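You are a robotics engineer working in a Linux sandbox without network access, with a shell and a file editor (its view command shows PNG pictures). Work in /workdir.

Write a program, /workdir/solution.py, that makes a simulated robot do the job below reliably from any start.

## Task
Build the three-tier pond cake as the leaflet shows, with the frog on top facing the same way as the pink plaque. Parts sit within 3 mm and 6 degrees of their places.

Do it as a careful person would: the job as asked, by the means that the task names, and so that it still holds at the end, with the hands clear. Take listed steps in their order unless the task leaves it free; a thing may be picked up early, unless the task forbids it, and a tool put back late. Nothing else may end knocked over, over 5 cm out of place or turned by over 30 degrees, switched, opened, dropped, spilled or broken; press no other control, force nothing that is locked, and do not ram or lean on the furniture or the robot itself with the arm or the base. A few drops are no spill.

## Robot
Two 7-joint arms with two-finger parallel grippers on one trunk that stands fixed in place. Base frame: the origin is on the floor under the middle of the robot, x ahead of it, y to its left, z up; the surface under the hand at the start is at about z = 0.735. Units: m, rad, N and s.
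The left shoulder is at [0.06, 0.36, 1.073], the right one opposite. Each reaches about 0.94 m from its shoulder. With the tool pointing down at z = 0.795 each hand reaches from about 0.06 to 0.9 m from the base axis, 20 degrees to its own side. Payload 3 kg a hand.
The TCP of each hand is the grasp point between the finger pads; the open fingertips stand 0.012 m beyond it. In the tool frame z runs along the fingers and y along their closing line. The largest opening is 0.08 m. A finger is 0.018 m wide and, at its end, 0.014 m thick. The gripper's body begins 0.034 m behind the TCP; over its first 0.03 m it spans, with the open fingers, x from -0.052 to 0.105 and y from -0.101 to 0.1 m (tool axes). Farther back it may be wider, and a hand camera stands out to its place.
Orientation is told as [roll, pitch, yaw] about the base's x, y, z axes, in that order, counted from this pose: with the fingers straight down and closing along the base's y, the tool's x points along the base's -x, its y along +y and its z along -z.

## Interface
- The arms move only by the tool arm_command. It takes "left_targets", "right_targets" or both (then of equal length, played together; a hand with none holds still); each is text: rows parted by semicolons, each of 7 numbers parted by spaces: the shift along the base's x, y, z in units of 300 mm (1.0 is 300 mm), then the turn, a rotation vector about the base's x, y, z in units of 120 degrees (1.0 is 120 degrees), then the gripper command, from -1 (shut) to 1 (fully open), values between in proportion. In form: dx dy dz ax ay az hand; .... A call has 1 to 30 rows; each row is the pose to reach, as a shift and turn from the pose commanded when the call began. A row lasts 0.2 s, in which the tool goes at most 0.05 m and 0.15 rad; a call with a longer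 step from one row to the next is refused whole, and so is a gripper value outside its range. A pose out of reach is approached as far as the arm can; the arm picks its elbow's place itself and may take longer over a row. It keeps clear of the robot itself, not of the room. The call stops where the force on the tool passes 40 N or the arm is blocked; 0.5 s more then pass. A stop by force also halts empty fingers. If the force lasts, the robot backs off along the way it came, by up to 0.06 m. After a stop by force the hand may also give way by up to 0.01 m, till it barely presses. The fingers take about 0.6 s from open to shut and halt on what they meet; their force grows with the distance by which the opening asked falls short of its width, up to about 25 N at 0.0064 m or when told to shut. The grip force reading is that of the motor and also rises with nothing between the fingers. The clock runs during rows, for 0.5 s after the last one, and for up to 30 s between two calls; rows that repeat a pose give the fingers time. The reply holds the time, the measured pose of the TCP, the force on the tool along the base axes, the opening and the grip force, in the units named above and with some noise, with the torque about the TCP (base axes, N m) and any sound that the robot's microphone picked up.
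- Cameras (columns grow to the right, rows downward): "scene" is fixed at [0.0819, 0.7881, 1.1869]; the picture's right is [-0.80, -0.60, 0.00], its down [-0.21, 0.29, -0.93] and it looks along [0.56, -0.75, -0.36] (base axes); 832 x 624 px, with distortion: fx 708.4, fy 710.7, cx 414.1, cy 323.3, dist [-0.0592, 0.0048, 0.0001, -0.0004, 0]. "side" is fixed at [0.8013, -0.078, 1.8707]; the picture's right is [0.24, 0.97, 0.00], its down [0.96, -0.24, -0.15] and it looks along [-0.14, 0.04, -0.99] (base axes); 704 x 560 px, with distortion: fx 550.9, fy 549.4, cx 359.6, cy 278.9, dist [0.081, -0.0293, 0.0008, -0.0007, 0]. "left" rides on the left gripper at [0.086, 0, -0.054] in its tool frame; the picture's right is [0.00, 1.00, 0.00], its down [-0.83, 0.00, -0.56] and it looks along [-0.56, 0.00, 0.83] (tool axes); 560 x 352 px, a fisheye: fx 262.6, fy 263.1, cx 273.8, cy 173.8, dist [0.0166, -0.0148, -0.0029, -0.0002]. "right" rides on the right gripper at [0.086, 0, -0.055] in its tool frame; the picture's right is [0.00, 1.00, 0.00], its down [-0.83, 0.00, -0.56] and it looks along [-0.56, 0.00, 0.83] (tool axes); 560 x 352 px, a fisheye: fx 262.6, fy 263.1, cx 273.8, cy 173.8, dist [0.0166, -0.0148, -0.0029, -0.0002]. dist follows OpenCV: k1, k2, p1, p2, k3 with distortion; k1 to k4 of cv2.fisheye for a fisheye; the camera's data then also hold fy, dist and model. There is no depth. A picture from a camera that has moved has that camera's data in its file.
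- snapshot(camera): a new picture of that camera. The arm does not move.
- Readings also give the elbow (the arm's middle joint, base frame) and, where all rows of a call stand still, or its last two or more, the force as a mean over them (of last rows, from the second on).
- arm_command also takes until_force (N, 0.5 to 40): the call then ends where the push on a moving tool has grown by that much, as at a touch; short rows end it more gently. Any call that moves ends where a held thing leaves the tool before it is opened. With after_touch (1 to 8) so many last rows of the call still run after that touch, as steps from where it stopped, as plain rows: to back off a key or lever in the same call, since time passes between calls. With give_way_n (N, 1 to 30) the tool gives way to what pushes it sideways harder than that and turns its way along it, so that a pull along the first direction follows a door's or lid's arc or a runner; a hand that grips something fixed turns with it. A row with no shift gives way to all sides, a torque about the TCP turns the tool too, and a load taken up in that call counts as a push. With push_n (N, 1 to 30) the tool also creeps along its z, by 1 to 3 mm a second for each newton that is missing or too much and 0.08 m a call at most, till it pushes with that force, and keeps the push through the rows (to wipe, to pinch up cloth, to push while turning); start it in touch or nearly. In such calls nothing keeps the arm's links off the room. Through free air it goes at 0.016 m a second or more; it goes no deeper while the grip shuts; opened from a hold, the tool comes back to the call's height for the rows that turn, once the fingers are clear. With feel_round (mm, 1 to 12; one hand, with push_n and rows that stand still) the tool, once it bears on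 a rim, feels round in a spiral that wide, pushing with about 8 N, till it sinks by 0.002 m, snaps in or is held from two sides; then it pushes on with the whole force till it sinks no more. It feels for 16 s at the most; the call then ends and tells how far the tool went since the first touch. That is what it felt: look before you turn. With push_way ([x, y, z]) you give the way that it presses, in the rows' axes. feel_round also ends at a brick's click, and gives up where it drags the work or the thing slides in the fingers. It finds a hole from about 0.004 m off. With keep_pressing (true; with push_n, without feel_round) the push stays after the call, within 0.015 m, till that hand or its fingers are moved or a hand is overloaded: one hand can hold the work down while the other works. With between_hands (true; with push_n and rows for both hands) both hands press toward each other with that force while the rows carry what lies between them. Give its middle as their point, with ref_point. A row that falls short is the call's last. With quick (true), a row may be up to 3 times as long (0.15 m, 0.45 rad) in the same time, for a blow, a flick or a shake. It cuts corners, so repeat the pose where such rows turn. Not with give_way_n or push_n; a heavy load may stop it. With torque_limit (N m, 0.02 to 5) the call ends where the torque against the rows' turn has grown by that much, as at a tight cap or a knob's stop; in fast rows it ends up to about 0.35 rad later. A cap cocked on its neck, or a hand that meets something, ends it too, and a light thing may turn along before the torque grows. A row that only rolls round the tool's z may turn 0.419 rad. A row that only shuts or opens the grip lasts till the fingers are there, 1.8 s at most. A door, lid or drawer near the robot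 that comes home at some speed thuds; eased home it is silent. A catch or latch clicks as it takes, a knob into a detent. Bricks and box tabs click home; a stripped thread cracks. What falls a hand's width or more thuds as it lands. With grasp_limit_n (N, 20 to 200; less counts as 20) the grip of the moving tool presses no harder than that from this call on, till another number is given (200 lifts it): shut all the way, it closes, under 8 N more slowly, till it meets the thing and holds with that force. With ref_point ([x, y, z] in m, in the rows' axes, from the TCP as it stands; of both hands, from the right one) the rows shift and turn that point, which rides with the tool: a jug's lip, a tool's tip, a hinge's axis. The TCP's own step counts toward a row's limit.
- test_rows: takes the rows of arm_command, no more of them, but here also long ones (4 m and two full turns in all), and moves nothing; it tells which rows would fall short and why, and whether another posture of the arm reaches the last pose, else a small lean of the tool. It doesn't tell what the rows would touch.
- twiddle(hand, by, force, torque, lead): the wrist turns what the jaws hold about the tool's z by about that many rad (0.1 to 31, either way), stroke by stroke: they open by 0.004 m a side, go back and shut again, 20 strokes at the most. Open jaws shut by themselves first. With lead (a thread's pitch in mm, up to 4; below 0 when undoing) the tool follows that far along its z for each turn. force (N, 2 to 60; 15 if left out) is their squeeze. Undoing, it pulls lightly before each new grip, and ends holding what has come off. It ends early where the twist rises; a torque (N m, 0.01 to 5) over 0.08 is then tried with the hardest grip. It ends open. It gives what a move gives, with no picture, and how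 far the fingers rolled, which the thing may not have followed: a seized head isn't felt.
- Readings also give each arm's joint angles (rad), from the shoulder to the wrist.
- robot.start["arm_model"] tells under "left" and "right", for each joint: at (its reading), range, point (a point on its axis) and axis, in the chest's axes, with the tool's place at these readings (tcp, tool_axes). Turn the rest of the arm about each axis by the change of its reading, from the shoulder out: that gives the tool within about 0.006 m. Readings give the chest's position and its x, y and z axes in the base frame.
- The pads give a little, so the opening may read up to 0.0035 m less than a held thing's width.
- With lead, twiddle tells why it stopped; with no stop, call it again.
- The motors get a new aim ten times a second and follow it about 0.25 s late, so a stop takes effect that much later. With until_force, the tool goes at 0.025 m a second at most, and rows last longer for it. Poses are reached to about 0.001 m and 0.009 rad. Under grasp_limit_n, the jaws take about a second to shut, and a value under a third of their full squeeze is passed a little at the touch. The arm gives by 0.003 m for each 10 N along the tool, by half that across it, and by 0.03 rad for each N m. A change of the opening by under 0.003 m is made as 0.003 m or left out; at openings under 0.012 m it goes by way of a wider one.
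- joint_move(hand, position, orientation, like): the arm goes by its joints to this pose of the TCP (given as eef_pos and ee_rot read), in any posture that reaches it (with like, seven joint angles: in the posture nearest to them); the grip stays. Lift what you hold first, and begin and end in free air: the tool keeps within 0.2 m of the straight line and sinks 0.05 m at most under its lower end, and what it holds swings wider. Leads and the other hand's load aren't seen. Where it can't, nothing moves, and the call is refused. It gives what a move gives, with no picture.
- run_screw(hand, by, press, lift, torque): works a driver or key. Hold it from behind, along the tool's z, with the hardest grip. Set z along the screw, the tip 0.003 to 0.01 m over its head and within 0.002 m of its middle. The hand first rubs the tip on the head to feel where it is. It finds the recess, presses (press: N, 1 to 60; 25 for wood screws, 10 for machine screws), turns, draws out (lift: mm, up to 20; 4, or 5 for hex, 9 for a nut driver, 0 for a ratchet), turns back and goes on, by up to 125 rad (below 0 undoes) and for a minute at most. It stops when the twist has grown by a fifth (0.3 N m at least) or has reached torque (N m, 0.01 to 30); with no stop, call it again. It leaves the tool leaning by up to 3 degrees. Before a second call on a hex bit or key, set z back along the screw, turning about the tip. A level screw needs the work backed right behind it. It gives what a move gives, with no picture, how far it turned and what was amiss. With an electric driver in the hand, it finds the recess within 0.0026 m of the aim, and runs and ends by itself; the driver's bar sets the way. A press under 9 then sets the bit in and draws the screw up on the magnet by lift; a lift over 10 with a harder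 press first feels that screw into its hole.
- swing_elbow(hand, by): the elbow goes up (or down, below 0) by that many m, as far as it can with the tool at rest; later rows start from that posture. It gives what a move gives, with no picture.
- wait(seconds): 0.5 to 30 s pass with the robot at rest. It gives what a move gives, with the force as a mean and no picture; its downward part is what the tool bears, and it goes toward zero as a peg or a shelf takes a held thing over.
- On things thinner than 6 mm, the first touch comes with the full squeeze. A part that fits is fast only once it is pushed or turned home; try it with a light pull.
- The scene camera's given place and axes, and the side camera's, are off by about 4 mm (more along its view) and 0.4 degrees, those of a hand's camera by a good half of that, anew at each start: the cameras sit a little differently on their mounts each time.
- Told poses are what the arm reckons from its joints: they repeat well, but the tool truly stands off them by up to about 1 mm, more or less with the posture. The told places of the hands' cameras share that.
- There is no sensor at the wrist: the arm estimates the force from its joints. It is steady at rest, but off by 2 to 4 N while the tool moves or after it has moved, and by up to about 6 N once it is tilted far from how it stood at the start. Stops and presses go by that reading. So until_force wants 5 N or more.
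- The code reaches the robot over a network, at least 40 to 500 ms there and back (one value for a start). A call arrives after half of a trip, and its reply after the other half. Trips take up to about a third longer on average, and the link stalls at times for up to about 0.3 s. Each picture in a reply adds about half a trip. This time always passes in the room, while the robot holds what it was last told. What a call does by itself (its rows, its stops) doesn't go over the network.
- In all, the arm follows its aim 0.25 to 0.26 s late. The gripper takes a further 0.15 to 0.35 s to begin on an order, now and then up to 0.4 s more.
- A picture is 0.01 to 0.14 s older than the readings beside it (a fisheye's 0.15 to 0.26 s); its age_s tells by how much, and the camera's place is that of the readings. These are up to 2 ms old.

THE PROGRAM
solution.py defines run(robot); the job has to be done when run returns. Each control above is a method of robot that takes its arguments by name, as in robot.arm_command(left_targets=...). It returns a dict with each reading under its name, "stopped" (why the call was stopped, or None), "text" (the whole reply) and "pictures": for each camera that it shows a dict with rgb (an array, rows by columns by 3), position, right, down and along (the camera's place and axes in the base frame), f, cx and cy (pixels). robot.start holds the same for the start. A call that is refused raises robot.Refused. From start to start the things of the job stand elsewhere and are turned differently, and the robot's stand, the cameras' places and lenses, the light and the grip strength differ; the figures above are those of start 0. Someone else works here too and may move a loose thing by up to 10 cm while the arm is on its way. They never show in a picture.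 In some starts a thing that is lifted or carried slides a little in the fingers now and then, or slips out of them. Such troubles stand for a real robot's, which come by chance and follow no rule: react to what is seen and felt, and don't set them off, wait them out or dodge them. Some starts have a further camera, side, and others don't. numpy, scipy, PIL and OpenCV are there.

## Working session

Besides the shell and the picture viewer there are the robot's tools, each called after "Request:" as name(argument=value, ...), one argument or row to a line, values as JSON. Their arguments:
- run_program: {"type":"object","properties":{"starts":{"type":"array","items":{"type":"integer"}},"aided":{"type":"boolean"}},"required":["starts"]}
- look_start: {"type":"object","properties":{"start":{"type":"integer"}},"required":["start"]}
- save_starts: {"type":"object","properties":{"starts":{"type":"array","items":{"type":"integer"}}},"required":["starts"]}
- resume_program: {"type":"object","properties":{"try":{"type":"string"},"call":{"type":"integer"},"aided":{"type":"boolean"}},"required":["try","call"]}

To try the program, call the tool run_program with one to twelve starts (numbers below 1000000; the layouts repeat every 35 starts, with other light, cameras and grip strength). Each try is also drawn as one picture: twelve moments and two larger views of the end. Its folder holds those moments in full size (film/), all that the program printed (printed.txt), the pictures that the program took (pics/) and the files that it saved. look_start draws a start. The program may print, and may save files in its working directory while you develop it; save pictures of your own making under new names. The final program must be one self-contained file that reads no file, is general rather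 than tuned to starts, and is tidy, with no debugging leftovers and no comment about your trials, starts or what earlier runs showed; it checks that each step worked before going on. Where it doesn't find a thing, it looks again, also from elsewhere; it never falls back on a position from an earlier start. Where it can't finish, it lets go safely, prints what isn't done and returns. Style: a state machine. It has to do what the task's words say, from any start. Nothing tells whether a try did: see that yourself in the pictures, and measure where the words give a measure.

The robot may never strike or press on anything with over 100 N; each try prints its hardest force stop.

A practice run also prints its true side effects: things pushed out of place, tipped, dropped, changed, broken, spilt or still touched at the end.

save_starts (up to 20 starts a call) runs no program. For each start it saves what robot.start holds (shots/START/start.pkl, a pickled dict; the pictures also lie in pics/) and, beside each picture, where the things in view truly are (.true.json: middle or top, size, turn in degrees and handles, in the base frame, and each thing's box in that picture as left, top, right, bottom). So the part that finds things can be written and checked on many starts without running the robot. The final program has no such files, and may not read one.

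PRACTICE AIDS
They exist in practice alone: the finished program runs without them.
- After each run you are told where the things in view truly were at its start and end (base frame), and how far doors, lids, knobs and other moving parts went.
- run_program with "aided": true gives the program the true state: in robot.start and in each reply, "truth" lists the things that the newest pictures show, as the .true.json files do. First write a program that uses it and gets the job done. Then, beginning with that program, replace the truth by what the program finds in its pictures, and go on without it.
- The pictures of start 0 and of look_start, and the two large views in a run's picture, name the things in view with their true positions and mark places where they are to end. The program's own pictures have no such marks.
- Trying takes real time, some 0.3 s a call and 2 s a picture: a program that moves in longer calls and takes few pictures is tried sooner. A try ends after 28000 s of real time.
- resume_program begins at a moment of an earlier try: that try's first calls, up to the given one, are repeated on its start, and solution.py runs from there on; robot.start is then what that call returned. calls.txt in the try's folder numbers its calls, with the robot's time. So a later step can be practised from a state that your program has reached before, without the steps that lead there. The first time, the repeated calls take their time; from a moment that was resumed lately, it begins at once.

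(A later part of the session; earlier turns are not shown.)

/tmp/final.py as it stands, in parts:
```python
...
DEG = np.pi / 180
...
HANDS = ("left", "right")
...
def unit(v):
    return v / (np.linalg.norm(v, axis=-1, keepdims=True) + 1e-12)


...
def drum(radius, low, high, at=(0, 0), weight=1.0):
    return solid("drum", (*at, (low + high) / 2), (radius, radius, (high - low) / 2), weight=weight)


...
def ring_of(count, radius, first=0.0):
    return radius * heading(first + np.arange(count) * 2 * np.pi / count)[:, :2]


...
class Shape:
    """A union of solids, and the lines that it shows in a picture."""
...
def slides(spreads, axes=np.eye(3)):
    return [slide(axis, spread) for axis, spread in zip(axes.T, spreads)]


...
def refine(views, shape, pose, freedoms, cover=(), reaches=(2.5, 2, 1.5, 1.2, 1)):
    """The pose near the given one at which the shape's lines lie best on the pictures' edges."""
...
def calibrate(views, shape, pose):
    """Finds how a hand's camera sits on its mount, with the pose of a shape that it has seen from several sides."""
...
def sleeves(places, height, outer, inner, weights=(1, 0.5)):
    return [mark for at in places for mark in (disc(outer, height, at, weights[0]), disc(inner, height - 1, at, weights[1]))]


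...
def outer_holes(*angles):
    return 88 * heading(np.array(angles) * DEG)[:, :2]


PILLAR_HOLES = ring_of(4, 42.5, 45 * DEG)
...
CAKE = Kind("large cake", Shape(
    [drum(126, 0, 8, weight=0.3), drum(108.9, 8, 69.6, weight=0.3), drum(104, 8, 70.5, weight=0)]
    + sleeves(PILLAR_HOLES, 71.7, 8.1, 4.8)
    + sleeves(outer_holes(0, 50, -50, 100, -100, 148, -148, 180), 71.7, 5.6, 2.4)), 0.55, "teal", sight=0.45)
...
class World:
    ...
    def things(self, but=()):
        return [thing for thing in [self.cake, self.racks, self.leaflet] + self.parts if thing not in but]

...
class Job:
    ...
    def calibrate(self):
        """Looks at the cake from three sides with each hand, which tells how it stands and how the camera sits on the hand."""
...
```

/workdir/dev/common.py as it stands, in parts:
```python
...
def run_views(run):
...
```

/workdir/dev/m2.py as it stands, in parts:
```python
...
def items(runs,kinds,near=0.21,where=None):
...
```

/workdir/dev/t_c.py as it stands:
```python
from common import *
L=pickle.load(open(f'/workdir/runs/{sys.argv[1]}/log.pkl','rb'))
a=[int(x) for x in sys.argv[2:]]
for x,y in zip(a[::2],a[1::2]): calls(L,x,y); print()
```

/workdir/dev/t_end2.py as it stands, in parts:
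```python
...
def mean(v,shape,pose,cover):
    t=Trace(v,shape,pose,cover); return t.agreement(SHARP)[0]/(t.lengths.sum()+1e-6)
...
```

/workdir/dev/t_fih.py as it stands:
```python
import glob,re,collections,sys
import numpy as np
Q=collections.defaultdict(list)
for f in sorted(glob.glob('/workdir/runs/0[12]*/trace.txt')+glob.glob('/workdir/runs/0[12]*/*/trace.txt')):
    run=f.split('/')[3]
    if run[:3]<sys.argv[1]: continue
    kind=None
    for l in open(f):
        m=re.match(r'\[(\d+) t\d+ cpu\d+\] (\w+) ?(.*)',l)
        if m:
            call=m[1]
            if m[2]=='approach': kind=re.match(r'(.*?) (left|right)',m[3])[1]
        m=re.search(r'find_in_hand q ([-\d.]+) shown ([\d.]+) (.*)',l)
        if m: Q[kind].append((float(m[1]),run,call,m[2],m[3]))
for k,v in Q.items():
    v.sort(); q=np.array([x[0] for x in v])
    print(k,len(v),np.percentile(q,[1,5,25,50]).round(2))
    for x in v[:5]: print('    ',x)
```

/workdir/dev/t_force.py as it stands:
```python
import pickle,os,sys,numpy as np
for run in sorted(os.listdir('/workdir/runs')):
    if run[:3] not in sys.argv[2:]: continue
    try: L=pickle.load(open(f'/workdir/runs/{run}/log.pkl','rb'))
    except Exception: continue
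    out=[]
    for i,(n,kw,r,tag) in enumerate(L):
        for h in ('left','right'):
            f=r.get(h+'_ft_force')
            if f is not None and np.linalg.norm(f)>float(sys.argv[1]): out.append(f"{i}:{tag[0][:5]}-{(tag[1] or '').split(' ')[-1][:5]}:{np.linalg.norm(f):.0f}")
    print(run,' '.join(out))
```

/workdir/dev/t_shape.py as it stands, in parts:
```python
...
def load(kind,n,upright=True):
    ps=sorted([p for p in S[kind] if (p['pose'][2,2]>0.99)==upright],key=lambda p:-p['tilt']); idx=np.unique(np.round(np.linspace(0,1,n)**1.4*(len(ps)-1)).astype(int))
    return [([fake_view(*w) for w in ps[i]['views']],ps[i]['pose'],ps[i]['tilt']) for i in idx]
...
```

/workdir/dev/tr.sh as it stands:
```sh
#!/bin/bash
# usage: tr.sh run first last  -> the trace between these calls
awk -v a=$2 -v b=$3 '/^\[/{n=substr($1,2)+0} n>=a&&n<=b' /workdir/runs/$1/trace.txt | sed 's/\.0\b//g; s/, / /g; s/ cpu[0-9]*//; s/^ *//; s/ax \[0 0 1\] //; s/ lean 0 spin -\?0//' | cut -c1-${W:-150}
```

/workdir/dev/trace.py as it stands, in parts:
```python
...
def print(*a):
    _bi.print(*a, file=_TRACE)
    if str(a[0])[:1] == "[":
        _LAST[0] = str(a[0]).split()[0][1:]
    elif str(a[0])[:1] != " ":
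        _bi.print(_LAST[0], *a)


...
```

Request:
run_program(
  starts=[96,103,108,111,122,127,129,138],
)

```text
start 96: the program ran to its end; ended at 972 s after 594 calls; force stops 0; side effects: none; picture: runs/023_start96/film.png
truly, at the start (base frame, m): large show cake middle [0.735, 0.02, 0.771], turned -90.0 degrees; cake pillar middle [0.562, 0.157, 0.765], turned 48.0 degrees; cake pillar middle [0.72, 0.224, 0.765], turned -144.0 degrees; cake pillar middle [0.664, 0.283, 0.765], turned 58.0 degrees; cake pillar middle [0.653, 0.449, 0.745], turned 169.0 degrees; middle cake tier middle [0.895, 0.277, 0.787], turned -26.0 degrees; small cake tier middle [0.812, 0.415, 0.76], turned 3.0 degrees; lily pad middle [0.539, 0.368, 0.742], turned -4.0 degrees; sugar frog middle [0.531, -0.178, 0.754], turned -54.0 degrees; white sugar lily middle [0.566, 0.058, 0.753], turned 21.0 degrees; pink sugar lily middle [0.576, -0.253, 0.755], turned 58.0 degrees; yellow sugar lily middle [0.591, -0.322, 0.755], turned -141.0 degrees; white sugar lily middle [0.545, -0.006, 0.753], turned -74.0 degrees; yellow sugar lily middle [0.78, -0.427, 0.755], turned -120.0 degrees; white sugar lily middle [0.664, -0.466, 0.753], turned 7.0 degrees; pink sugar lily middle [0.85, -0.322, 0.755], turned -82.0 degrees
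truly, at the end (base frame, m): large show cake middle [0.735, 0.02, 0.771], turned -90.0 degrees; cake pillar middle [0.765, -0.01, 0.821], turned -117.0 degrees; cake pillar middle [0.765, 0.051, 0.821], turned -173.0 degrees; cake pillar middle [0.705, -0.01, 0.821], turned 13.0 degrees; cake pillar middle [0.705, 0.051, 0.821], turned 100.0 degrees; middle cake tier middle [0.735, 0.02, 0.894], turned 0.0 degrees; small cake tier middle [0.735, 0.02, 0.957], turned -28.0 degrees; lily pad middle [0.734, 0.02, 0.975], turned -125.0 degrees; sugar frog middle [0.734, 0.02, 0.99], turned -92.0 degrees; white sugar lily middle [0.778, 0.02, 0.9], turned 72.0 degrees; pink sugar lily middle [0.75, 0.107, 0.811], turned 42.0 degrees; yellow sugar lily middle [0.678, -0.048, 0.811], turned -108.0 degrees; white sugar lily middle [0.735, 0.063, 0.9], turned -138.0 degrees; yellow sugar lily middle [0.678, 0.088, 0.811], turned -48.0 degrees; white sugar lily middle [0.735, -0.022, 0.9], turned -1.0 degrees; pink sugar lily middle [0.751, -0.068, 0.811], turned -47.0 degrees
593 The pond cake is built.
593 calls 595 wall 1791 in calls 1689

start 103: the program ran to its end; ended at 1107 s after 611 calls; force stops 0; side effects: none; picture: runs/023_start103/film.png
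truly, at the start (base frame, m): large show cake middle [0.685, 0.02, 0.771], turned -90.0 degrees; cake pillar middle [0.636, 0.355, 0.745], turned -71.0 degrees; cake pillar middle [0.93, 0.206, 0.765], turned 152.0 degrees; cake pillar middle [0.925, 0.374, 0.765], turned -36.0 degrees; cake pillar middle [0.673, 0.197, 0.765], turned -68.0 degrees; middle cake tier middle [0.755, 0.302, 0.787], turned -87.0 degrees; small cake tier middle [0.639, 0.456, 0.76], turned 127.0 degrees; lily pad middle [0.873, 0.126, 0.742], turned -77.0 degrees; sugar frog middle [0.529, -0.359, 0.754], turned 171.0 degrees; white sugar lily middle [0.805, -0.188, 0.753], turned 156.0 degrees; pink sugar lily middle [0.803, -0.447, 0.755], turned -53.0 degrees; yellow sugar lily middle [0.521, -0.248, 0.755], turned 178.0 degrees; white sugar lily middle [0.666, -0.474, 0.753], turned -172.0 degrees; yellow sugar lily middle [0.489, -0.062, 0.755], turned -68.0 degrees; white sugar lily middle [0.743, -0.417, 0.753], turned 10.0 degrees; pink sugar lily middle [0.809, -0.309, 0.755], turned 8.0 degrees
truly, at the end (base frame, m): large show cake middle [0.685, 0.02, 0.771], turned -90.0 degrees; cake pillar middle [0.716, 0.051, 0.821], turned 39.0 degrees; cake pillar middle [0.655, 0.051, 0.821], turned -119.0 degrees; cake pillar middle [0.655, -0.01, 0.821], turned 9.0 degrees; cake pillar middle [0.716, -0.01, 0.821], turned -98.0 degrees; middle cake tier middle [0.685, 0.021, 0.894], turned -90.0 degrees; small cake tier middle [0.685, 0.021, 0.957], turned 22.0 degrees; lily pad middle [0.685, 0.021, 0.975], turned 44.0 degrees; sugar frog middle [0.685, 0.021, 0.99], turned -90.0 degrees; white sugar lily middle [0.685, 0.064, 0.9], turned -123.0 degrees; pink sugar lily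 middle [0.701, -0.068, 0.811], turned 132.0 degrees; yellow sugar lily middle [0.628, -0.048, 0.811], turned -153.0 degrees; white sugar lily middle [0.685, -0.022, 0.9], turned 27.0 degrees; yellow sugar lily middle [0.628, 0.088, 0.811], turned -77.0 degrees; white sugar lily middle [0.642, 0.021, 0.9], turned 101.0 degrees; pink sugar lily middle [0.596, 0.02, 0.811], turned 27.0 degrees
609 The pond cake is built.
609 calls 612 wall 1858 in calls 1755

start 108: the program ran to its end; ended at 818 s after 547 calls; force stops 0; side effects: none; picture: runs/023_start108/film.png
truly, at the start (base frame, m): large show cake middle [0.685, 0.02, 0.771], turned -90.0 degrees; cake pillar middle [0.707, 0.344, 0.765], turned 106.0 degrees; cake pillar middle [0.516, 0.367, 0.765], turned -167.0 degrees; cake pillar middle [0.669, 0.26, 0.765], turned 1.0 degrees; cake pillar middle [0.488, 0.408, 0.765], turned -164.0 degrees; middle cake tier middle [0.811, 0.248, 0.787], turned 176.0 degrees; small cake tier middle [0.907, 0.395, 0.76], turned -171.0 degrees; lily pad middle [0.474, 0.227, 0.742], turned -9.0 degrees; sugar frog middle [0.517, -0.125, 0.754], turned 43.0 degrees; white sugar lily middle [0.566, -0.33, 0.753], turned -72.0 degrees; pink sugar lily middle [0.48, -0.027, 0.755], turned -168.0 degrees; yellow sugar lily middle [0.559, -0.236, 0.755], turned -146.0 degrees; white sugar lily middle [0.512, -0.472, 0.753], turned 78.0 degrees; yellow sugar lily middle [0.681, -0.473, 0.755], turned -131.0 degrees; white sugar lily middle [0.508, -0.218, 0.753], turned -50.0 degrees; pink sugar lily middle [0.788, -0.329, 0.755], turned -51.0 degrees
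truly, at the end (base frame, m): large show cake middle [0.685, 0.02, 0.771], turned -90.0 degrees; cake pillar middle [0.716, -0.01, 0.821], turned 77.0 degrees; cake pillar middle [0.655, -0.01, 0.821], turned 164.0 degrees; cake pillar middle [0.716, 0.051, 0.821], turned -28.0 degrees; cake pillar middle [0.655, 0.051, 0.821], turned -165.0 degrees; middle cake tier middle [0.686, 0.021, 0.894], turned 180.0 degrees; small cake tier middle [0.686, 0.02, 0.957], turned -96.0 degrees; lily pad middle [0.686, 0.02, 0.975], turned -23.0 degrees; sugar frog middle [0.686, 0.02, 0.99], turned -89.0 degrees; white sugar lily middle [0.729, 0.021, 0.9], turned -47.0 degrees; pink sugar lily middle [0.7, 0.108, 0.811], turned -47.0 degrees; yellow sugar lily middle [0.628, -0.048, 0.811], turned -124.0 degrees; white sugar lily middle [0.686, -0.022, 0.9], turned -77.0 degrees; yellow sugar lily middle [0.628, 0.088, 0.811], turned -63.0 degrees; white sugar lily middle [0.686, 0.064, 0.9], turned 12.0 degrees; pink sugar lily middle [0.596, 0.02, 0.811], turned -33.0 degrees
545 The pond cake is built.
545 calls 548 wall 1501 in calls 1407

start 111: the program ran to its end; ended at 900 s after 571 calls; force stops 0; side effects: none; picture: runs/023_start111/film.png
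truly, at the start (base frame, m): large show cake middle [0.662, -0.042, 0.771], turned -91.0 degrees; cake pillar middle [0.641, 0.355, 0.765], turned 66.0 degrees; cake pillar middle [0.644, 0.264, 0.765], turned -130.0 degrees; cake pillar middle [0.485, 0.12, 0.765], turned 177.0 degrees; cake pillar middle [0.506, 0.252, 0.765], turned 53.0 degrees; middle cake tier middle [0.751, 0.217, 0.787], turned -87.0 degrees; small cake tier middle [0.938, 0.319, 0.76], turned 151.0 degrees; lily pad middle [0.509, 0.399, 0.742], turned 102.0 degrees; sugar frog middle [0.491, -0.023, 0.754], turned 128.0 degrees; white sugar lily middle [0.798, -0.201, 0.746], turned 94.0 degrees; pink sugar lily middle [0.491, -0.133, 0.755], turned 67.0 degrees; yellow sugar lily middle [0.67, -0.505, 0.755], turned -39.0 degrees; white sugar lily middle [0.507, -0.306, 0.753], turned -170.0 degrees; yellow sugar lily middle [0.501, -0.376, 0.755], turned 9.0 degrees; white sugar lily middle [0.61, -0.522, 0.746], turned -70.0 degrees; pink sugar lily middle [0.803, -0.266, 0.755], turned -121.0 degrees
truly, at the end (base frame, m): large show cake middle [0.662, -0.042, 0.771], turned -91.0 degrees; cake pillar middle [0.632, -0.011, 0.821], turned 20.0 degrees; cake pillar middle [0.631, -0.071, 0.821], turned -161.0 degrees; cake pillar middle [0.692, -0.072, 0.821], turned 146.0 degrees; cake pillar middle [0.692, -0.012, 0.821], turned -23.0 degrees; middle cake tier middle [0.662, -0.041, 0.894], turned 179.0 degrees; small cake tier middle [0.662, -0.042, 0.957], turned 31.0 degrees; lily pad middle [0.662, -0.042, 0.975], turned 11.0 degrees; sugar frog middle [0.661, -0.042, 0.99], turned -91.0 degrees; white sugar lily middle [0.662, -0.084, 0.9], turned 164.0 degrees; pink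 sugar lily middle [0.573, -0.041, 0.811], turned 57.0 degrees; yellow sugar lily middle [0.605, 0.027, 0.811], turned 12.0 degrees; white sugar lily middle [0.619, -0.04, 0.9], turned -3.0 degrees; yellow sugar lily middle [0.604, -0.109, 0.811], turned 41.0 degrees; white sugar lily middle [0.663, 0.002, 0.9], turned 80.0 degrees; pink sugar lily middle [0.678, 0.046, 0.811], turned -19.0 degrees
344 The middle tier is not where it should be.
570 The pond cake is built.
570 calls 572 wall 1592 in calls 1491

start 122: the program ran to its end; ended at 788 s after 550 calls; force stops 0; side effects: none; picture: runs/023_start122/film.png
truly, at the start (base frame, m): large show cake middle [0.685, -0.08, 0.771], turned -90.0 degrees; cake pillar middle [0.526, 0.122, 0.765], turned -9.0 degrees; cake pillar middle [0.667, 0.248, 0.765], turned 152.0 degrees; cake pillar middle [0.504, 0.178, 0.765], turned 129.0 degrees; cake pillar middle [0.67, 0.139, 0.765], turned 98.0 degrees; middle cake tier middle [0.828, 0.187, 0.787], turned 59.0 degrees; small cake tier middle [0.924, 0.348, 0.76], turned 13.0 degrees; lily pad middle [0.507, 0.274, 0.742], turned 139.0 degrees; sugar frog middle [0.499, -0.206, 0.754], turned 125.0 degrees; white sugar lily middle [0.51, -0.301, 0.753], turned 129.0 degrees; pink sugar lily middle [0.534, -0.389, 0.755], turned -41.0 degrees; yellow sugar lily middle [0.638, -0.516, 0.755], turned -9.0 degrees; white sugar lily middle [0.544, -0.479, 0.753], turned -97.0 degrees; yellow sugar lily middle [0.507, -0.096, 0.755], turned -42.0 degrees; white sugar lily middle [0.8, -0.304, 0.753], turned -65.0 degrees; pink sugar lily middle [0.769, -0.567, 0.755], turned 93.0 degrees
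truly, at the end (base frame, m): large show cake middle [0.685, -0.08, 0.771], turned -90.0 degrees; cake pillar middle [0.715, -0.05, 0.821], turned -10.0 degrees; cake pillar middle [0.654, -0.111, 0.821], turned 121.0 degrees; cake pillar middle [0.715, -0.111, 0.821], turned 84.0 degrees; cake pillar middle [0.654, -0.05, 0.821], turned 67.0 degrees; middle cake tier middle [0.684, -0.081, 0.894], turned 0.0 degrees; small cake tier middle [0.684, -0.08, 0.957], turned 28.0 degrees; lily pad middle [0.684, -0.08, 0.975], turned 4.0 degrees; sugar frog middle [0.683, -0.08, 0.99], turned -91.0 degrees; white sugar lily middle [0.727, -0.08, 0.9], turned 118.0 degrees; pink sugar lily middle [0.596, -0.08, 0.811], turned -18.0 degrees; yellow sugar lily middle [0.628, -0.148, 0.811], turned -48.0 degrees; white sugar lily middle [0.684, -0.037, 0.9], turned 12.0 degrees; yellow sugar lily middle [0.628, -0.012, 0.811], turned -79.0 degrees; white sugar lily middle [0.641, -0.081, 0.9], turned -63.0 degrees; pink sugar lily middle [0.7, 0.008, 0.811], turned 102.0 degrees
548 The pond cake is built.
548 calls 551 wall 1459 in calls 1371

start 127: the program ran to its end; ended at 998 s after 565 calls; force stops 0; side effects: none; picture: runs/023_start127/film.png
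truly, at the start (base frame, m): large show cake middle [0.635, -0.03, 0.771], turned -90.0 degrees; cake pillar middle [0.671, 0.168, 0.765], turned 169.0 degrees; cake pillar middle [0.621, 0.175, 0.765], turned 30.0 degrees; cake pillar middle [0.443, 0.196, 0.765], turned -172.0 degrees; cake pillar middle [0.614, 0.245, 0.765], turned 175.0 degrees; middle cake tier middle [0.807, 0.212, 0.787], turned -10.0 degrees; small cake tier middle [0.813, 0.384, 0.76], turned -72.0 degrees; lily pad middle [0.691, 0.401, 0.742], turned -138.0 degrees; sugar frog middle [0.472, 0.146, 0.754], turned 12.0 degrees; white sugar lily middle [0.621, -0.521, 0.753], turned 140.0 degrees; pink sugar lily middle [0.449, -0.454, 0.755], turned -28.0 degrees; yellow sugar lily middle [0.474, -0.181, 0.755], turned 47.0 degrees; white sugar lily middle [0.49, -0.231, 0.753], turned -139.0 degrees; yellow sugar lily middle [0.753, -0.26, 0.755], turned 89.0 degrees; white sugar lily middle [0.683, -0.173, 0.746], turned -139.0 degrees; pink sugar lily middle [0.692, -0.466, 0.755], turned 94.0 degrees
truly, at the end (base frame, m): large show cake middle [0.635, -0.03, 0.771], turned -90.0 degrees; cake pillar middle [0.666, 0.001, 0.821], turned 140.0 degrees; cake pillar middle [0.605, 0.001, 0.821], turned -1.0 degrees; cake pillar middle [0.665, -0.06, 0.821], turned 158.0 degrees; cake pillar middle [0.605, -0.06, 0.821], turned 159.0 degrees; middle cake tier middle [0.635, -0.03, 0.894], turned 0.0 degrees; small cake tier middle [0.635, -0.03, 0.957], turned -163.0 degrees; lily pad middle [0.635, -0.03, 0.975], turned 117.0 degrees; sugar frog middle [0.635, -0.03, 0.99], turned -89.0 degrees; white sugar lily middle [0.636, 0.013, 0.9], turned 177.0 degrees; pink sugar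 lily middle [0.546, -0.03, 0.811], turned 12.0 degrees; yellow sugar lily middle [0.578, 0.038, 0.811], turned 72.0 degrees; white sugar lily middle [0.679, -0.03, 0.9], turned -153.0 degrees; yellow sugar lily middle [0.578, -0.098, 0.811], turned 102.0 degrees; white sugar lily middle [0.635, -0.072, 0.9], turned -180.0 degrees; pink sugar lily middle [0.651, -0.118, 0.811], turned -77.0 degrees
563 The pond cake is built.
563 calls 566 wall 1737 in calls 1647

start 129: the program ran to its end; ended at 865 s after 547 calls; force stops 0; side effects: none; picture: runs/023_start129/film.png
truly, at the start (base frame, m): large show cake middle [0.485, 0.02, 0.771], turned -90.0 degrees; cake pillar middle [0.463, 0.473, 0.765], turned -41.0 degrees; cake pillar middle [0.684, 0.338, 0.765], turned -145.0 degrees; cake pillar middle [0.561, 0.375, 0.765], turned 131.0 degrees; cake pillar middle [0.493, 0.392, 0.765], turned 2.0 degrees; middle cake tier middle [0.558, 0.252, 0.787], turned 91.0 degrees; small cake tier middle [0.644, 0.41, 0.76], turned 21.0 degrees; lily pad middle [0.309, 0.203, 0.742], turned 147.0 degrees; sugar frog middle [0.326, -0.194, 0.754], turned 97.0 degrees; white sugar lily middle [0.387, -0.246, 0.753], turned -35.0 degrees; pink sugar lily middle [0.325, -0.136, 0.755], turned -5.0 degrees; yellow sugar lily middle [0.323, -0.046, 0.755], turned 141.0 degrees; white sugar lily middle [0.645, -0.232, 0.753], turned -157.0 degrees; yellow sugar lily middle [0.322, 0.088, 0.755], turned -40.0 degrees; white sugar lily middle [0.311, -0.391, 0.753], turned -164.0 degrees; pink sugar lily middle [0.327, -0.319, 0.755], turned -79.0 degrees
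truly, at the end (base frame, m): large show cake middle [0.485, 0.02, 0.771], turned -90.0 degrees; cake pillar middle [0.455, -0.011, 0.821], turned -11.0 degrees; cake pillar middle [0.516, 0.05, 0.821], turned 169.0 degrees; cake pillar middle [0.455, 0.05, 0.821], turned 56.0 degrees; cake pillar middle [0.516, -0.011, 0.821], turned -44.0 degrees; middle cake tier middle [0.486, 0.02, 0.894], turned 90.0 degrees; small cake tier middle [0.485, 0.02, 0.957], turned -24.0 degrees; lily pad middle [0.485, 0.02, 0.975], turned 132.0 degrees; sugar frog middle [0.485, 0.02, 0.99], turned -90.0 degrees; white sugar lily middle [0.486, -0.023, 0.9], turned 12.0 degrees; pink sugar lily middle [0.5, 0.107, 0.811], turned 27.0 degrees; yellow sugar lily middle [0.428, 0.088, 0.811], turned -168.0 degrees; white sugar lily middle [0.443, 0.02, 0.9], turned -168.0 degrees; yellow sugar lily middle [0.428, -0.048, 0.811], turned -123.0 degrees; white sugar lily middle [0.486, 0.063, 0.9], turned -63.0 degrees; pink sugar lily middle [0.396, 0.02, 0.811], turned 57.0 degrees
546 The pond cake is built.
546 calls 548 wall 1556 in calls 1463

start 138: the program ran to its end; ended at 951 s after 594 calls; force stops 0; side effects: none; picture: runs/023_start138/film.png
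truly, at the start (base frame, m): large show cake middle [0.685, 0.02, 0.771], turned -90.0 degrees; cake pillar middle [0.637, 0.355, 0.745], turned -71.0 degrees; cake pillar middle [0.93, 0.206, 0.765], turned 152.0 degrees; cake pillar middle [0.926, 0.374, 0.765], turned -36.0 degrees; cake pillar middle [0.673, 0.197, 0.765], turned -68.0 degrees; middle cake tier middle [0.755, 0.302, 0.787], turned -87.0 degrees; small cake tier middle [0.639, 0.456, 0.76], turned 127.0 degrees; lily pad middle [0.873, 0.126, 0.742], turned -77.0 degrees; sugar frog middle [0.529, -0.36, 0.754], turned 171.0 degrees; white sugar lily middle [0.804, -0.188, 0.753], turned 156.0 degrees; pink sugar lily middle [0.803, -0.447, 0.755], turned -53.0 degrees; yellow sugar lily middle [0.521, -0.248, 0.755], turned 178.0 degrees; white sugar lily middle [0.666, -0.474, 0.753], turned -172.0 degrees; yellow sugar lily middle [0.489, -0.062, 0.755], turned -68.0 degrees; white sugar lily middle [0.743, -0.418, 0.753], turned 10.0 degrees; pink sugar lily middle [0.809, -0.31, 0.755], turned 8.0 degrees
truly, at the end (base frame, m): large show cake middle [0.685, 0.02, 0.771], turned -90.0 degrees; cake pillar middle [0.655, 0.05, 0.821], turned -77.0 degrees; cake pillar middle [0.655, -0.01, 0.821], turned -119.0 degrees; cake pillar middle [0.716, 0.05, 0.821], turned 173.0 degrees; cake pillar middle [0.716, -0.01, 0.821], turned -98.0 degrees; middle cake tier middle [0.686, 0.021, 0.894], turned -90.0 degrees; small cake tier middle [0.686, 0.021, 0.957], turned 22.0 degrees; lily pad middle [0.685, 0.021, 0.975], turned 74.0 degrees; sugar frog middle [0.685, 0.021, 0.99], turned -90.0 degrees; white sugar lily middle [0.686, 0.064, 0.9], turned -123.0 degrees; pink sugar lily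 middle [0.701, -0.068, 0.811], turned 133.0 degrees; yellow sugar lily middle [0.628, -0.048, 0.811], turned -153.0 degrees; white sugar lily middle [0.686, -0.022, 0.9], turned 26.0 degrees; yellow sugar lily middle [0.627, 0.088, 0.811], turned -78.0 degrees; white sugar lily middle [0.643, 0.021, 0.9], turned 102.0 degrees; pink sugar lily middle [0.596, 0.02, 0.811], turned 28.0 degrees
592 The pond cake is built.
592 calls 595 wall 1745 in calls 1651
```

```bash
cd /workdir; export OPENBLAS_NUM_THREADS=1; python dev/t_force.py 9 023; W=190 dev/tr.sh 023_start111 340 385 | head -50; cat dev/t_peck.py | head -20; python dev/t_peck.py 023; python dev/t_fih.py 023 | cut -c1-170 | grep -v "^   "
```

```text
023_start103 188:grasp-pilla:10
023_start108 
023_start111 
023_start122 
023_start127 
023_start129 
023_start138 
023_start96 
[341 t535] release 
[343 t538] verify 
refit large cake True d [0 0 0] foot [0 0 0] q 0.93 shown 0.10
confirm pink lily q 0.62 shown 0.99 d [-0.3 -0.1 -0] foot [-0.3 -0.1 -0]
[344 t538] plan 
[344 t538] approach middle tier left cost 0.2 [752.4 217 735] yaw 3 tilt -0/-0 -> [0 0]
confirm middle tier q 0.08 shown 1.00 d [-4.2 -8.4 -0] foot [-4.2 -8.4 -0] lean 0 spin -48
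identify middle tier at [752 217 839] from 113 v[349] q 0.00 
The middle tier is not where it should be.
[349 t548] survey 
identify middle tier at [697 205 735] from 230 v[353] q 0.06 [713.9 164 735] yaw 14
identify middle tier at [737 125 735] from 265 v[353] q 0.87 [732.8 139.1 735] yaw -70
identify middle tier at [733 139 735] from 258 v[353] q 0.86 [732.8 139 735] yaw 20
[353 t553] plan 
[353 t553] approach middle tier left cost 0.1 [732.8 139.1 735] yaw -70 tilt -0/-0 -> [0 0]
confirm middle tier q 0.96 shown 1.00 d [-0.2 -1.8 0] foot [-0.2 -1.8 0]
identify middle tier at [733 139 839] from 114 v[356] q 0.13 [697.6 159.9 839] yaw -91
[356 t558] grasp 
confirm middle tier q 0.98 shown 0.95 d [-0.1 -0.1 0] foot [-0.1 -0.1 0]
opening 21.8
[361 t565] carry 
[364 t572] align 
find_in_hand q 0.99 shown 0.83 d [0.3 0.2 0] foot [-0.2 0.4 0] lean 0.4 spin 0
refit large cake True d [0 0 0] foot [0 0 0] q 1.08 shown 0.14
find_in_hand q 0.98 shown 0.83 d [0 0 0] foot [0 0 0]
refit large cake True d [0 0 0] foot [0 0 0] q 0.87 shown 0.13
[368 t575] insert 
left 0.4 pecks 0
[370 t579] release 
[372 t582] verify 
refit large cake True d [-0.7 -0.2 0] foot [-0.7 -0.2 0] q 1.18 shown 0.18
confirm middle tier q 0.89 shown 1.00 d [0.8 0.1 0] foot [0.8 0.1 0]
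[373 t582] plan 
[373 t582] approach white lily right cost 1 [778.9 -202.8 746] ax [1 0.06 0] yaw -86 tilt -0/-0 -> None
confirm white lily q 0.64 shown 1.00 d [-0.2 0.4 0] foot [-0.2 0.1 0] lean 0.8 spin 35
identify white lily at [805 -201 735] from 136 v[378] q 0.61 [778.8 -202.8 745.9] ax [1 0.08 0.01] yaw 92
[378 t593] grasp 
confirm white lily q 0.74 shown 0.94 d [-1 -0.2 -0] foot [-1 -0.1 -0] lean 0.1 spin -35
opening 20.4
[382 t600] carry 
import re,glob,sys,collections
for f in sorted(glob.glob('/workdir/runs/%s*/trace.txt'%sys.argv[1])):
    out=[];
    for l in open(f):
        m=re.match(r'\[(\d+) .*?\] (\w+) (.*)',l)
        if m and m[2]=='approach':
            k=re.match(r'(.*?) (left|right) .*tilt (\S+)',m[3]); cur=f"{m[1]}:{k[1]} {k[2][0]} {k[3]}"; lefts=[]
        if m and m[2] in('release','recover') and lefts and (len(lefts)>1 or lefts[-1]>2.5): out.append(f"{cur} {lefts}"); lefts=[]
        m=re.match(r'\s+left (\S+) pecks',l)
        if m: lefts.append(round(float(m[1])))
    print(f.split('/')[-2],'; '.join(out))
023_start103 374:pink lily r -0/-0 [21, -1]; 401:yellow lily l -0/-0 [20, 20, 0]
023_start108 311:pink lily r -0/-0 [20, 20, 0]
023_start111 255:pink lily r -0/-0 [21, -1]
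023_start122 262:yellow lily r -12/-12 [22, -1]; 335:yellow lily l -0/-0 [20, 20, 0]
023_start127 325:yellow lily r -0/-0 [20, 20, 0]; 395:white lily r -24/66 [19, 0]
023_start129 283:pink lily r -24/-24 [20, -1]; 312:yellow lily r -0/-0 [21, -1]; 341:yellow lily r -12/-12 [20, 20, 0]
023_start138 329:yellow lily r -12/-12 [21, -2]; 355:pink lily r -0/-0 [20, 20, 0]; 382:yellow lily l -0/-0 [20, 20, 0]
023_start96 252:pink lily r 12/12 [21, 20, 0]; 346:yellow lily r -12/-12 [20, 21, 2]
pillar 65 [0.57 0.7  0.86 0.93]
bulrush 48 [0.63 0.69 0.78 0.84]
pink lily 57 [0.52 0.54 0.64 0.72]
yellow lily 44 [0.63 0.63 0.67 0.7 ]
middle tier 16 [0.77 0.78 0.88 0.92]
white lily 65 [0.47 0.5  0.58 0.63]
small tier 16 [0.72 0.76 0.81 0.86]
lily pad 16 [0.65 0.66 0.71 0.78]
frog 16 [0.59 0.62 0.67 0.7 ]
```

View /workdir/runs/023_start111/film.png

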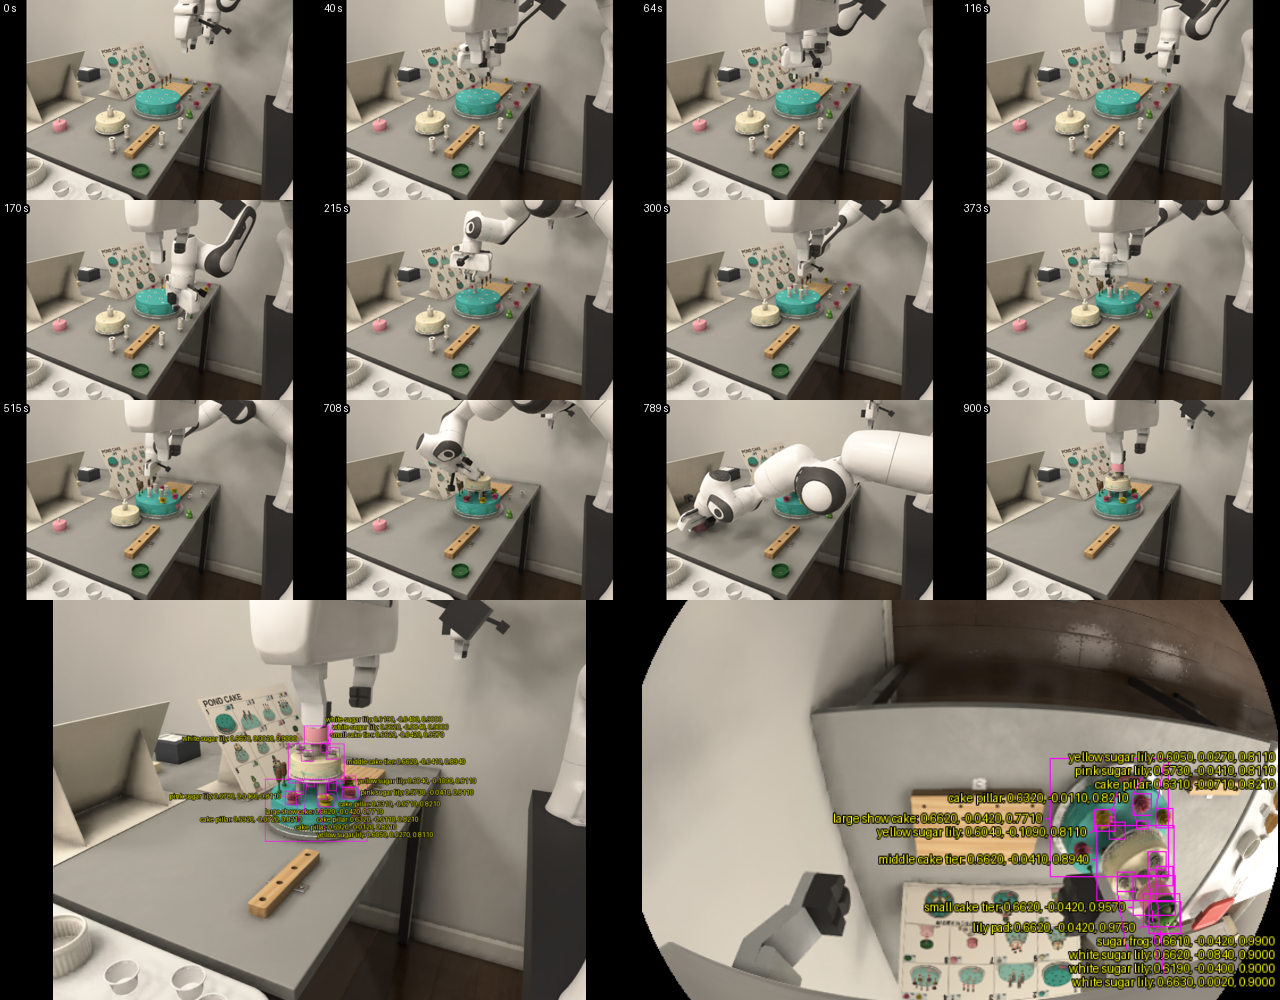

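```bash
cd /workdir; export OPENBLAS_NUM_THREADS=1; python dev/t_peck.py 022; W=190 dev/tr.sh 023_start108 311 345; python dev/t_c.py 023_start108 318 345 | cut -c1-290
```

```text
022_start37 295:yellow lily r -0/-0 [21, -2]; 323:pink lily r -0/-0 [20, 19, 0]
022_start38 369:pink lily r -0/-0 [20, 0]
022_start61 255:pink lily r 12/12 [20, 21, 0]; 308:pink lily l 12/12 [20, 20, 0]; 360:yellow lily r -12/-12 [20, 21, 0]; 446:white lily r -24/66 [20, 20, 0]
022_start66 263:pink lily r -0/-0 [20, 20, 0]; 313:yellow lily r -12/-12 [20, 20, 0]
022_start67 
022_start69 316:yellow lily r -12/-12 [19, 20, -1]
022_start88 403:yellow lily r -12/-12 [23, 23, 20, 23, 2]
022_start92 389:yellow lily r -0/-0 [20, 21, 3]
[311 t481] plan 
[311 t481] approach pink lily right cost 0 [787.1 -328.9 735] yaw 57 tilt -0/-0 -> [88 0]
confirm pink lily q 0.59 shown 1.00 d [-0.1 0.1 -0] foot [-0.1 0.1 -0]
identify pink lily at [787 -329 735] from 159 v[314] q 0.59 [787 -328.8 735] yaw 57
[314 t485] grasp 
confirm pink lily q 0.72 shown 0.92 d [-0.9 -0.2 -0] foot [-0.9 -0.2 -0]
opening 26.6
[318 t491] carry 
[321 t497] align 
find_in_hand q 0.64 shown 0.74 d [-1 0 -0.1] foot [-1.1 0.1 -0.1] lean 0.4 spin 1
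refit large cake True d [-0.4 0.4 0] foot [-0.4 0.4 0] q 0.88 shown 0.45
find_in_hand q 0.66 shown 0.74 d [0.1 0 -0.1] foot [0.1 0 -0.1]
refit large cake True d [0 0 0] foot [0 0 0] q 0.53 shown 0.48
[326 t502] insert 
left 20.4 pecks 1
[329 t506] align 
find_in_hand q 0.65 shown 0.74 d [0.1 0.1 -0.1] foot [0.1 0.1 -0.1] lean 0.1 spin -0
refit large cake True d [0 0 0] foot [0 0 0] q 0.49 shown 0.48
[330 t506] insert 
left 20.2 pecks 2
[333 t510] insert 
left -0.1 pecks 2
[335 t514] release 
[337 t517] verify 
refit large cake True d [0.4 -0.1 0] foot [0.4 -0.1 0] q 0.66 shown 0.42
confirm pink lily q 0.49 shown 0.99 d [-1.3 -0.2 -0] foot [-1.3 -0.2 -0]
[338 t517] plan 
[338 t517] approach pink lily left cost 0.6 [479.9 -26.5 735] yaw -61 tilt -12/-12 -> [-15 -87]
confirm pink lily q 0.72 shown 1.00 d [-0.3 0 -0] foot [-0.3 0 -0]
identify pink lily at [480 -27 735] from 169 v[342] q 0.72 [479.6 -26.5 735] yaw -61
[342 t525] grasp 
confirm pink lily q 0.79 shown 0.95 d [-0.4 0.3 -0] foot [-0.4 0.3 -0]
opening 26.3
318 arm_c grasp r 3 {} t491.3 [ 787.2 -329.   769.6] [0.002 0.    0.044] F [-0.7 -0.2  0.8] o26.6 
319 arm_c carry r 3 {} t492.5 [ 787.5 -328.9  829.8] [0.002 0.    0.044] F [-0.5 -0.3  1.7] o26.6 
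320 joint carry r 1 {} t495.0 [597.9  18.7 914.5] [-0.004  0.003  0.356] F [-0.6  1.   0.8] o26.6 
321 arm_c carry r 2 {} t496.7 [596.4  19.2 914.1] [-0.004  0.003  0.356] F [-0.7  0.7  1.7] o26.6 
322 snap right ('align', 'pink lily')
323 arm_c align r 2 {} t498.2 [597.   20.2 911. ] [-0.005 -0.008  0.356] F [-1.7  0.8  1.3] o26.6 
324 arm_c align r 14 {'until_force': 9} t501.6 [597.1  20.1 846.2] [-0.005 -0.008  0.356] F [ 0.  -0.5  1.8] o26.6 
325 arm_c align r 2 {} t502.5 [597.1  20.1 846.3] [-0.005 -0.008  0.356] F [ 0.1 -0.5  1.7] o26.6 
326 snap right ('align', 'pink lily')
327 arm_c insert r 2 {} t504.0 [597.2  20.  844.9] [-0.005 -0.008  0.356] F [ 0.5 -0.2  1.9] o26.6 
328 arm_c insert r 11 {'until_force': 6} t505.6 [596.9  20.1 841. ] [-0.005 -0.008  0.356] F [-0.8  0.5  1.2] o26.6 stopped in row 5 (right hand): the force on the tool changed by as much as was asked; the commanded pose now lies on the row's line, as far along as the tool got
329 arm_c insert r 2 {} t506.5 [597.   20.1 846.2] [-0.005 -0.008  0.356] F [ 0.7 -0.3  0.6] o26.6 
330 snap right ('align', 'pink lily')
331 arm_c insert r 2 {} t508.0 [597.1  20.  844.9] [-0.005 -0.008  0.356] F [0.5 0.1 1.4] o26.6 
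332 arm_c insert r 11 {'until_force': 6} t509.6 [596.7  20.3 841. ] [-0.005 -0.008  0.356] F [-0.2 -0.1  0.8] o26.6 stopped in row 5 (right hand): the force on the tool changed by as much as was asked; the commanded pose now lies on the row's line, as far along as the tool got
333 arm_c insert r 2 {} t510.5 [596.8  20.4 846.1] [-0.005 -0.008  0.356] F [-0.4 -0.6  1.3] o26.6 
334 arm_c insert r 2 {} t511.5 [595.1  19.3 845.2] [-0.005 -0.008  0.356] F [0.1 0.  2.6] o26.6 
335 arm_c insert r 11 {'until_force': 6} t514.3 [595.3  19.4 825.8] [-0.004 -0.008  0.356] F [-0.7 -0.2  3.9] o26.6 
336 arm_c release r 3 {} t515.6 [594.7  19.  824. ] [-0.009 -0.002  0.356] F [-0.6 -0.3  1. ] o39.6 
337 arm_c release r 4 {} t517.0 [594.9  19.1 869.2] [-0.009 -0.002  0.356] F [-0.8  0.8  0.2] o39.6 
338 snap right ('verify', 'pink lily')
339 joint approach r 1 {} t520.7 [ 400.2 -360.2 1119.9] [ 0.002 -0.003  0.004] F [-0.9  1.   0.6] o39.6 
340 joint approach l 1 {} t523.4 [480.1 -25.6 815.1] [ 0.004  0.215 -0.48 ] F [ 1.3  0.9 -1.3] o31.4 
341 arm_c approach l 3 {} t525.0 [480.1 -25.6 815.1] [ 0.004  0.213 -0.48 ] F [ 1.1  1.1 -1.6] o38.5 
342 snap left ('approach', 'pink lily')
343 arm_c grasp l 2 {} t526.6 [480.1 -25.6 815.2] [ 0.004  0.213 -0.48 ] F [ 1.1  1.1 -1.6] o38.5 
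344 arm_c grasp l 10 {'until_force': 9} t529.2 [480.  -25.8 770.2] [ 0.004  0.213 -0.48 ] F [ 0.4  1.3 -0.1] o38.5 
```

```bash
cd /workdir; export OPENBLAS_NUM_THREADS=1; cat > dev/t_bias.py <<'E'
import re,glob,sys,collections,pickle,numpy as np
from scipy.spatial.transform import Rotation
B=collections.defaultdict(lambda: collections.defaultdict(list))
for f in sorted(glob.glob('/workdir/runs/*/trace.txt')):
    run=f.split('/')[-2]
    if run[:3] not in sys.argv[1:]: continue
    try: L=pickle.load(open(f.replace('trace.txt','log.pkl'),'rb'))
    except Exception: continue
    kind=None
    for l in open(f):
        m=re.match(r'\[(\d+) t\d+ cpu\d+\] (\w+) ?(.*)',l)
        if m:
            call,state=int(m[1]),m[2]; first=True
            if state=='approach':
                k=re.match(r'(.*?) (left|right) .*ax \[(.*)\] .*tilt (\S+)/(\S+)',m[3]); kind,hand=k[1],k[2]; up=k[3].endswith('1.0'); n=0; tilt=abs(int(k[4]))
            if state=='insert': n+=1
            if state=='release' and n and up and tilt<20: B[kind]['pecks'].append(n>1)
            continue
        m=re.match(r'\s+(confirm|find_in_hand) .*?d \[(.*?)\]',l)
        if m and kind and up and tilt<20 and first and state in('grasp','verify','align'):
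            first=False
            i=next(i for i in range(call+1,len(L)) if L[i][0]=='snapshot')
            r=next(L[j][2] for j in range(i,0,-1) if hand+'_ee_rot' in L[j][2])
            yaw=r[hand+'_ee_rot'][2]; d=np.array(eval('['+m[2]+']'))
            if abs(d).max()<4: B[kind][state].append((d[0]*np.cos(yaw)+d[1]*np.sin(yaw),-d[0]*np.sin(yaw)+d[1]*np.cos(yaw)))
for k,v in B.items():
    print(f'{k:12}',*[f"{s} {np.mean(v[s],0).round(2)} sd {np.std(v[s],0).round(2)}" for s in('grasp','align','verify')],'pecks',sum(v['pecks']),'/',len(v['pecks']))
E
python dev/t_bias.py 021 022 023
```

```text
pillar       grasp [-0.37  0.02] sd [0.35 0.19] align [-0.22  0.13] sd [0.29 0.11] verify [ 0.48 -0.01] sd [0.26 0.22] pecks 0 / 72
bulrush      grasp [-0.38  0.08] sd [0.49 0.17] align [-0.45  0.11] sd [0.37 0.11] verify [-0.65 -0.09] sd [0.24 0.18] pecks 0 / 56
yellow lily  grasp [-0.53  0.03] sd [0.43 0.19] align [-0.37  0.1 ] sd [0.45 0.11] verify [-0.98  0.  ] sd [0.63 0.35] pecks 18 / 34
pink lily    grasp [-0.6   0.09] sd [0.56 0.2 ] align [-0.25  0.08] sd [0.63 0.12] verify [-0.8  -0.07] sd [0.68 0.32] pecks 13 / 44
middle tier  grasp [ 0.1  -0.11] sd [0.38 0.24] align [0.16 0.05] sd [0.4  0.14] verify [0.34 0.25] sd [0.35 0.31] pecks 0 / 20
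white lily   grasp [-0.67  0.04] sd [0.44 0.2 ] align [-0.53  0.12] sd [0.38 0.13] verify [ 0.71 -0.14] sd [0.21 0.21] pecks 0 / 51
lily pad     grasp [-0.32 -0.01] sd [0.35 0.25] align [-0.13  0.07] sd [0.32 0.12] verify [ 0.36 -0.13] sd [0.35 0.21] pecks 0 / 16
frog         grasp [-0.47  0.06] sd [0.35 0.2 ] align [-0.38  0.25] sd [0.3  0.34] verify [0.09 0.18] sd [0.37 0.39] pecks 0 / 17
small tier   grasp [-0.63 -0.03] sd [0.47 0.15] align [-0.61  0.15] sd [0.34 0.1 ] verify [ 1.08 -0.12] sd [0.28 0.24] pecks 0 / 16
```

```bash
cd /workdir; ls runs/023_start108 | head -20; grep -l "truly" runs/023_start108/*.txt; ls dev
```

```text
calls.txt
film
film.png
log.pkl
pics
printed.txt
solution.py
trace.txt
world_27.pkl
world_85.pkl
bench.py
bench2.py
build.sh
cam.py
collect1.py
common.py
drops.py
exp_elbow.py
exp_model.py
explore_base.py
fitmodel.py
holes0.py
joints.py
lay.py
layouts.py
m2.py
m3.py
m_all.py
m_all2.py
m_all3.py
m_cake.py
m_frog.py
m_leaf.py
m_lily.py
m_lily2.py
m_parts.py
m_room.py
m_rush.py
m_rush_model.py
mont.py
prof.py
recorder.py
room0.py
show_parts.py
stat.py
sub.py
survey_close.py
survey_only.py
t1.py
t_bal.py
t_bias.py
t_c.py
t_cal.py
t_cal2.py
t_cal3.py
t_dbg.py
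t_dbg2.py
t_e.py
t_end.py
t_end2.py
t_end3.py
t_fih.py
t_force.py
t_gr.py
t_hand.py
t_id.py
t_id2.py
t_id3.py
t_id4.py
t_id5.py
t_id6.py
t_j.py
t_lens.py
t_lens2.py
t_peck.py
t_pil.py
t_plan.py
t_r.py
t_ref.py
t_refit.py
t_reg.py
t_reg2.py
t_room.py
t_s.py
t_s2.py
t_scan.py
t_shape.py
t_tier.py
t_tmp.py
t_tmp2.py
t_v.py
t_w.py
t_why.py
tr.sh
trace.py
```

```bash
cd /workdir; export OPENBLAS_NUM_THREADS=1; cat > dev/t_rad.py <<'E'
from common import *
def cake(ro,rp,zo,zp,R=108.9):
    return Shape([drum(126, 0, 8, weight=0.3), drum(R, 8, 69.6, weight=0.3), drum(104, 8, min(zo,zp)-1.2, weight=0)]
    + sleeves(ring_of(4,rp,45*DEG), zp, 8.1, 4.8) + sleeves(outer_holes(0, 50, -50, 100, -100, 148, -148, 180)*ro/88, zo, 5.6, 2.4))
sets=[]
for run in [r for r in sorted(os.listdir('/workdir/runs')) if r[:3] in('023',)]:
    V,L=run_views(run); pose=next(v.things[0].pose for v in V.values() if v.tag[0]=='survey')
    for h in HANDS:
        vs=[v for v in V.values() if v.tag[0]=='calibrate' and v.hand==h]
        sets.append((vs,pose))
# per hole: least-squares position from the three views of each calibrated set
out=[]
for vs,pose in sets:
    for v in vs: v.pose=v.told
    pose,m=calibrate(vs,CAKE.shape,pose)
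    row=[]
    for at,a,b in [(p,8.1,4.8) for p in PILLAR_HOLES]+[(p,5.6,2.4) for p in outer_holes(0, 50, -50, 100, -100, 148, -148, 180)]:
        s=Shape(sleeves([at],71.7,a,b,(1,0.01)))
        p=refine(vs,s,pose,slides([0.01]*3),reaches=(2,1.5,1.2,1,1))
        d=pose[:3,:3].T@(p-pose)[:3,3]*1000; u=unit(at)
        row.append((d[:2]@u,u[0]*d[1]-u[1]*d[0],d[2]))
    out.append(row+[m[:3,3]*1000])
print(np.median(out,0).round(2)); print(np.std(out,0).round(2))
E
python dev/t_rad.py
```

```text
[[ 0.08  0.01 -0.01]
 [ 0.02 -0.01  0.02]
 [ 0.04 -0.01 -0.03]
 [ 0.05  0.    0.01]
 [ 0.13  0.04 -0.03]
 [ 0.07 -0.   -0.01]
 [ 0.18  0.04 -0.09]
 [ 0.12  0.03 -0.14]
 [ 0.13  0.   -0.15]
 [ 0.14 -0.   -0.14]
 [ 0.15  0.02 -0.1 ]
 [ 0.08 -0.   -0.13]
 [ 0.23  0.12  1.12]]
[[0.04 0.03 0.09]
 [0.04 0.03 0.11]
 [0.03 0.03 0.07]
 [0.03 0.02 0.08]
 [0.05 0.07 0.11]
 [0.15 0.07 0.21]
 [0.17 0.11 0.23]
 [0.08 0.08 0.19]
 [0.08 0.07 0.16]
 [0.29 0.05 0.4 ]
 [0.26 0.06 0.35]
 [0.1  0.08 0.14]
 [1.83 1.34 3.01]]
```

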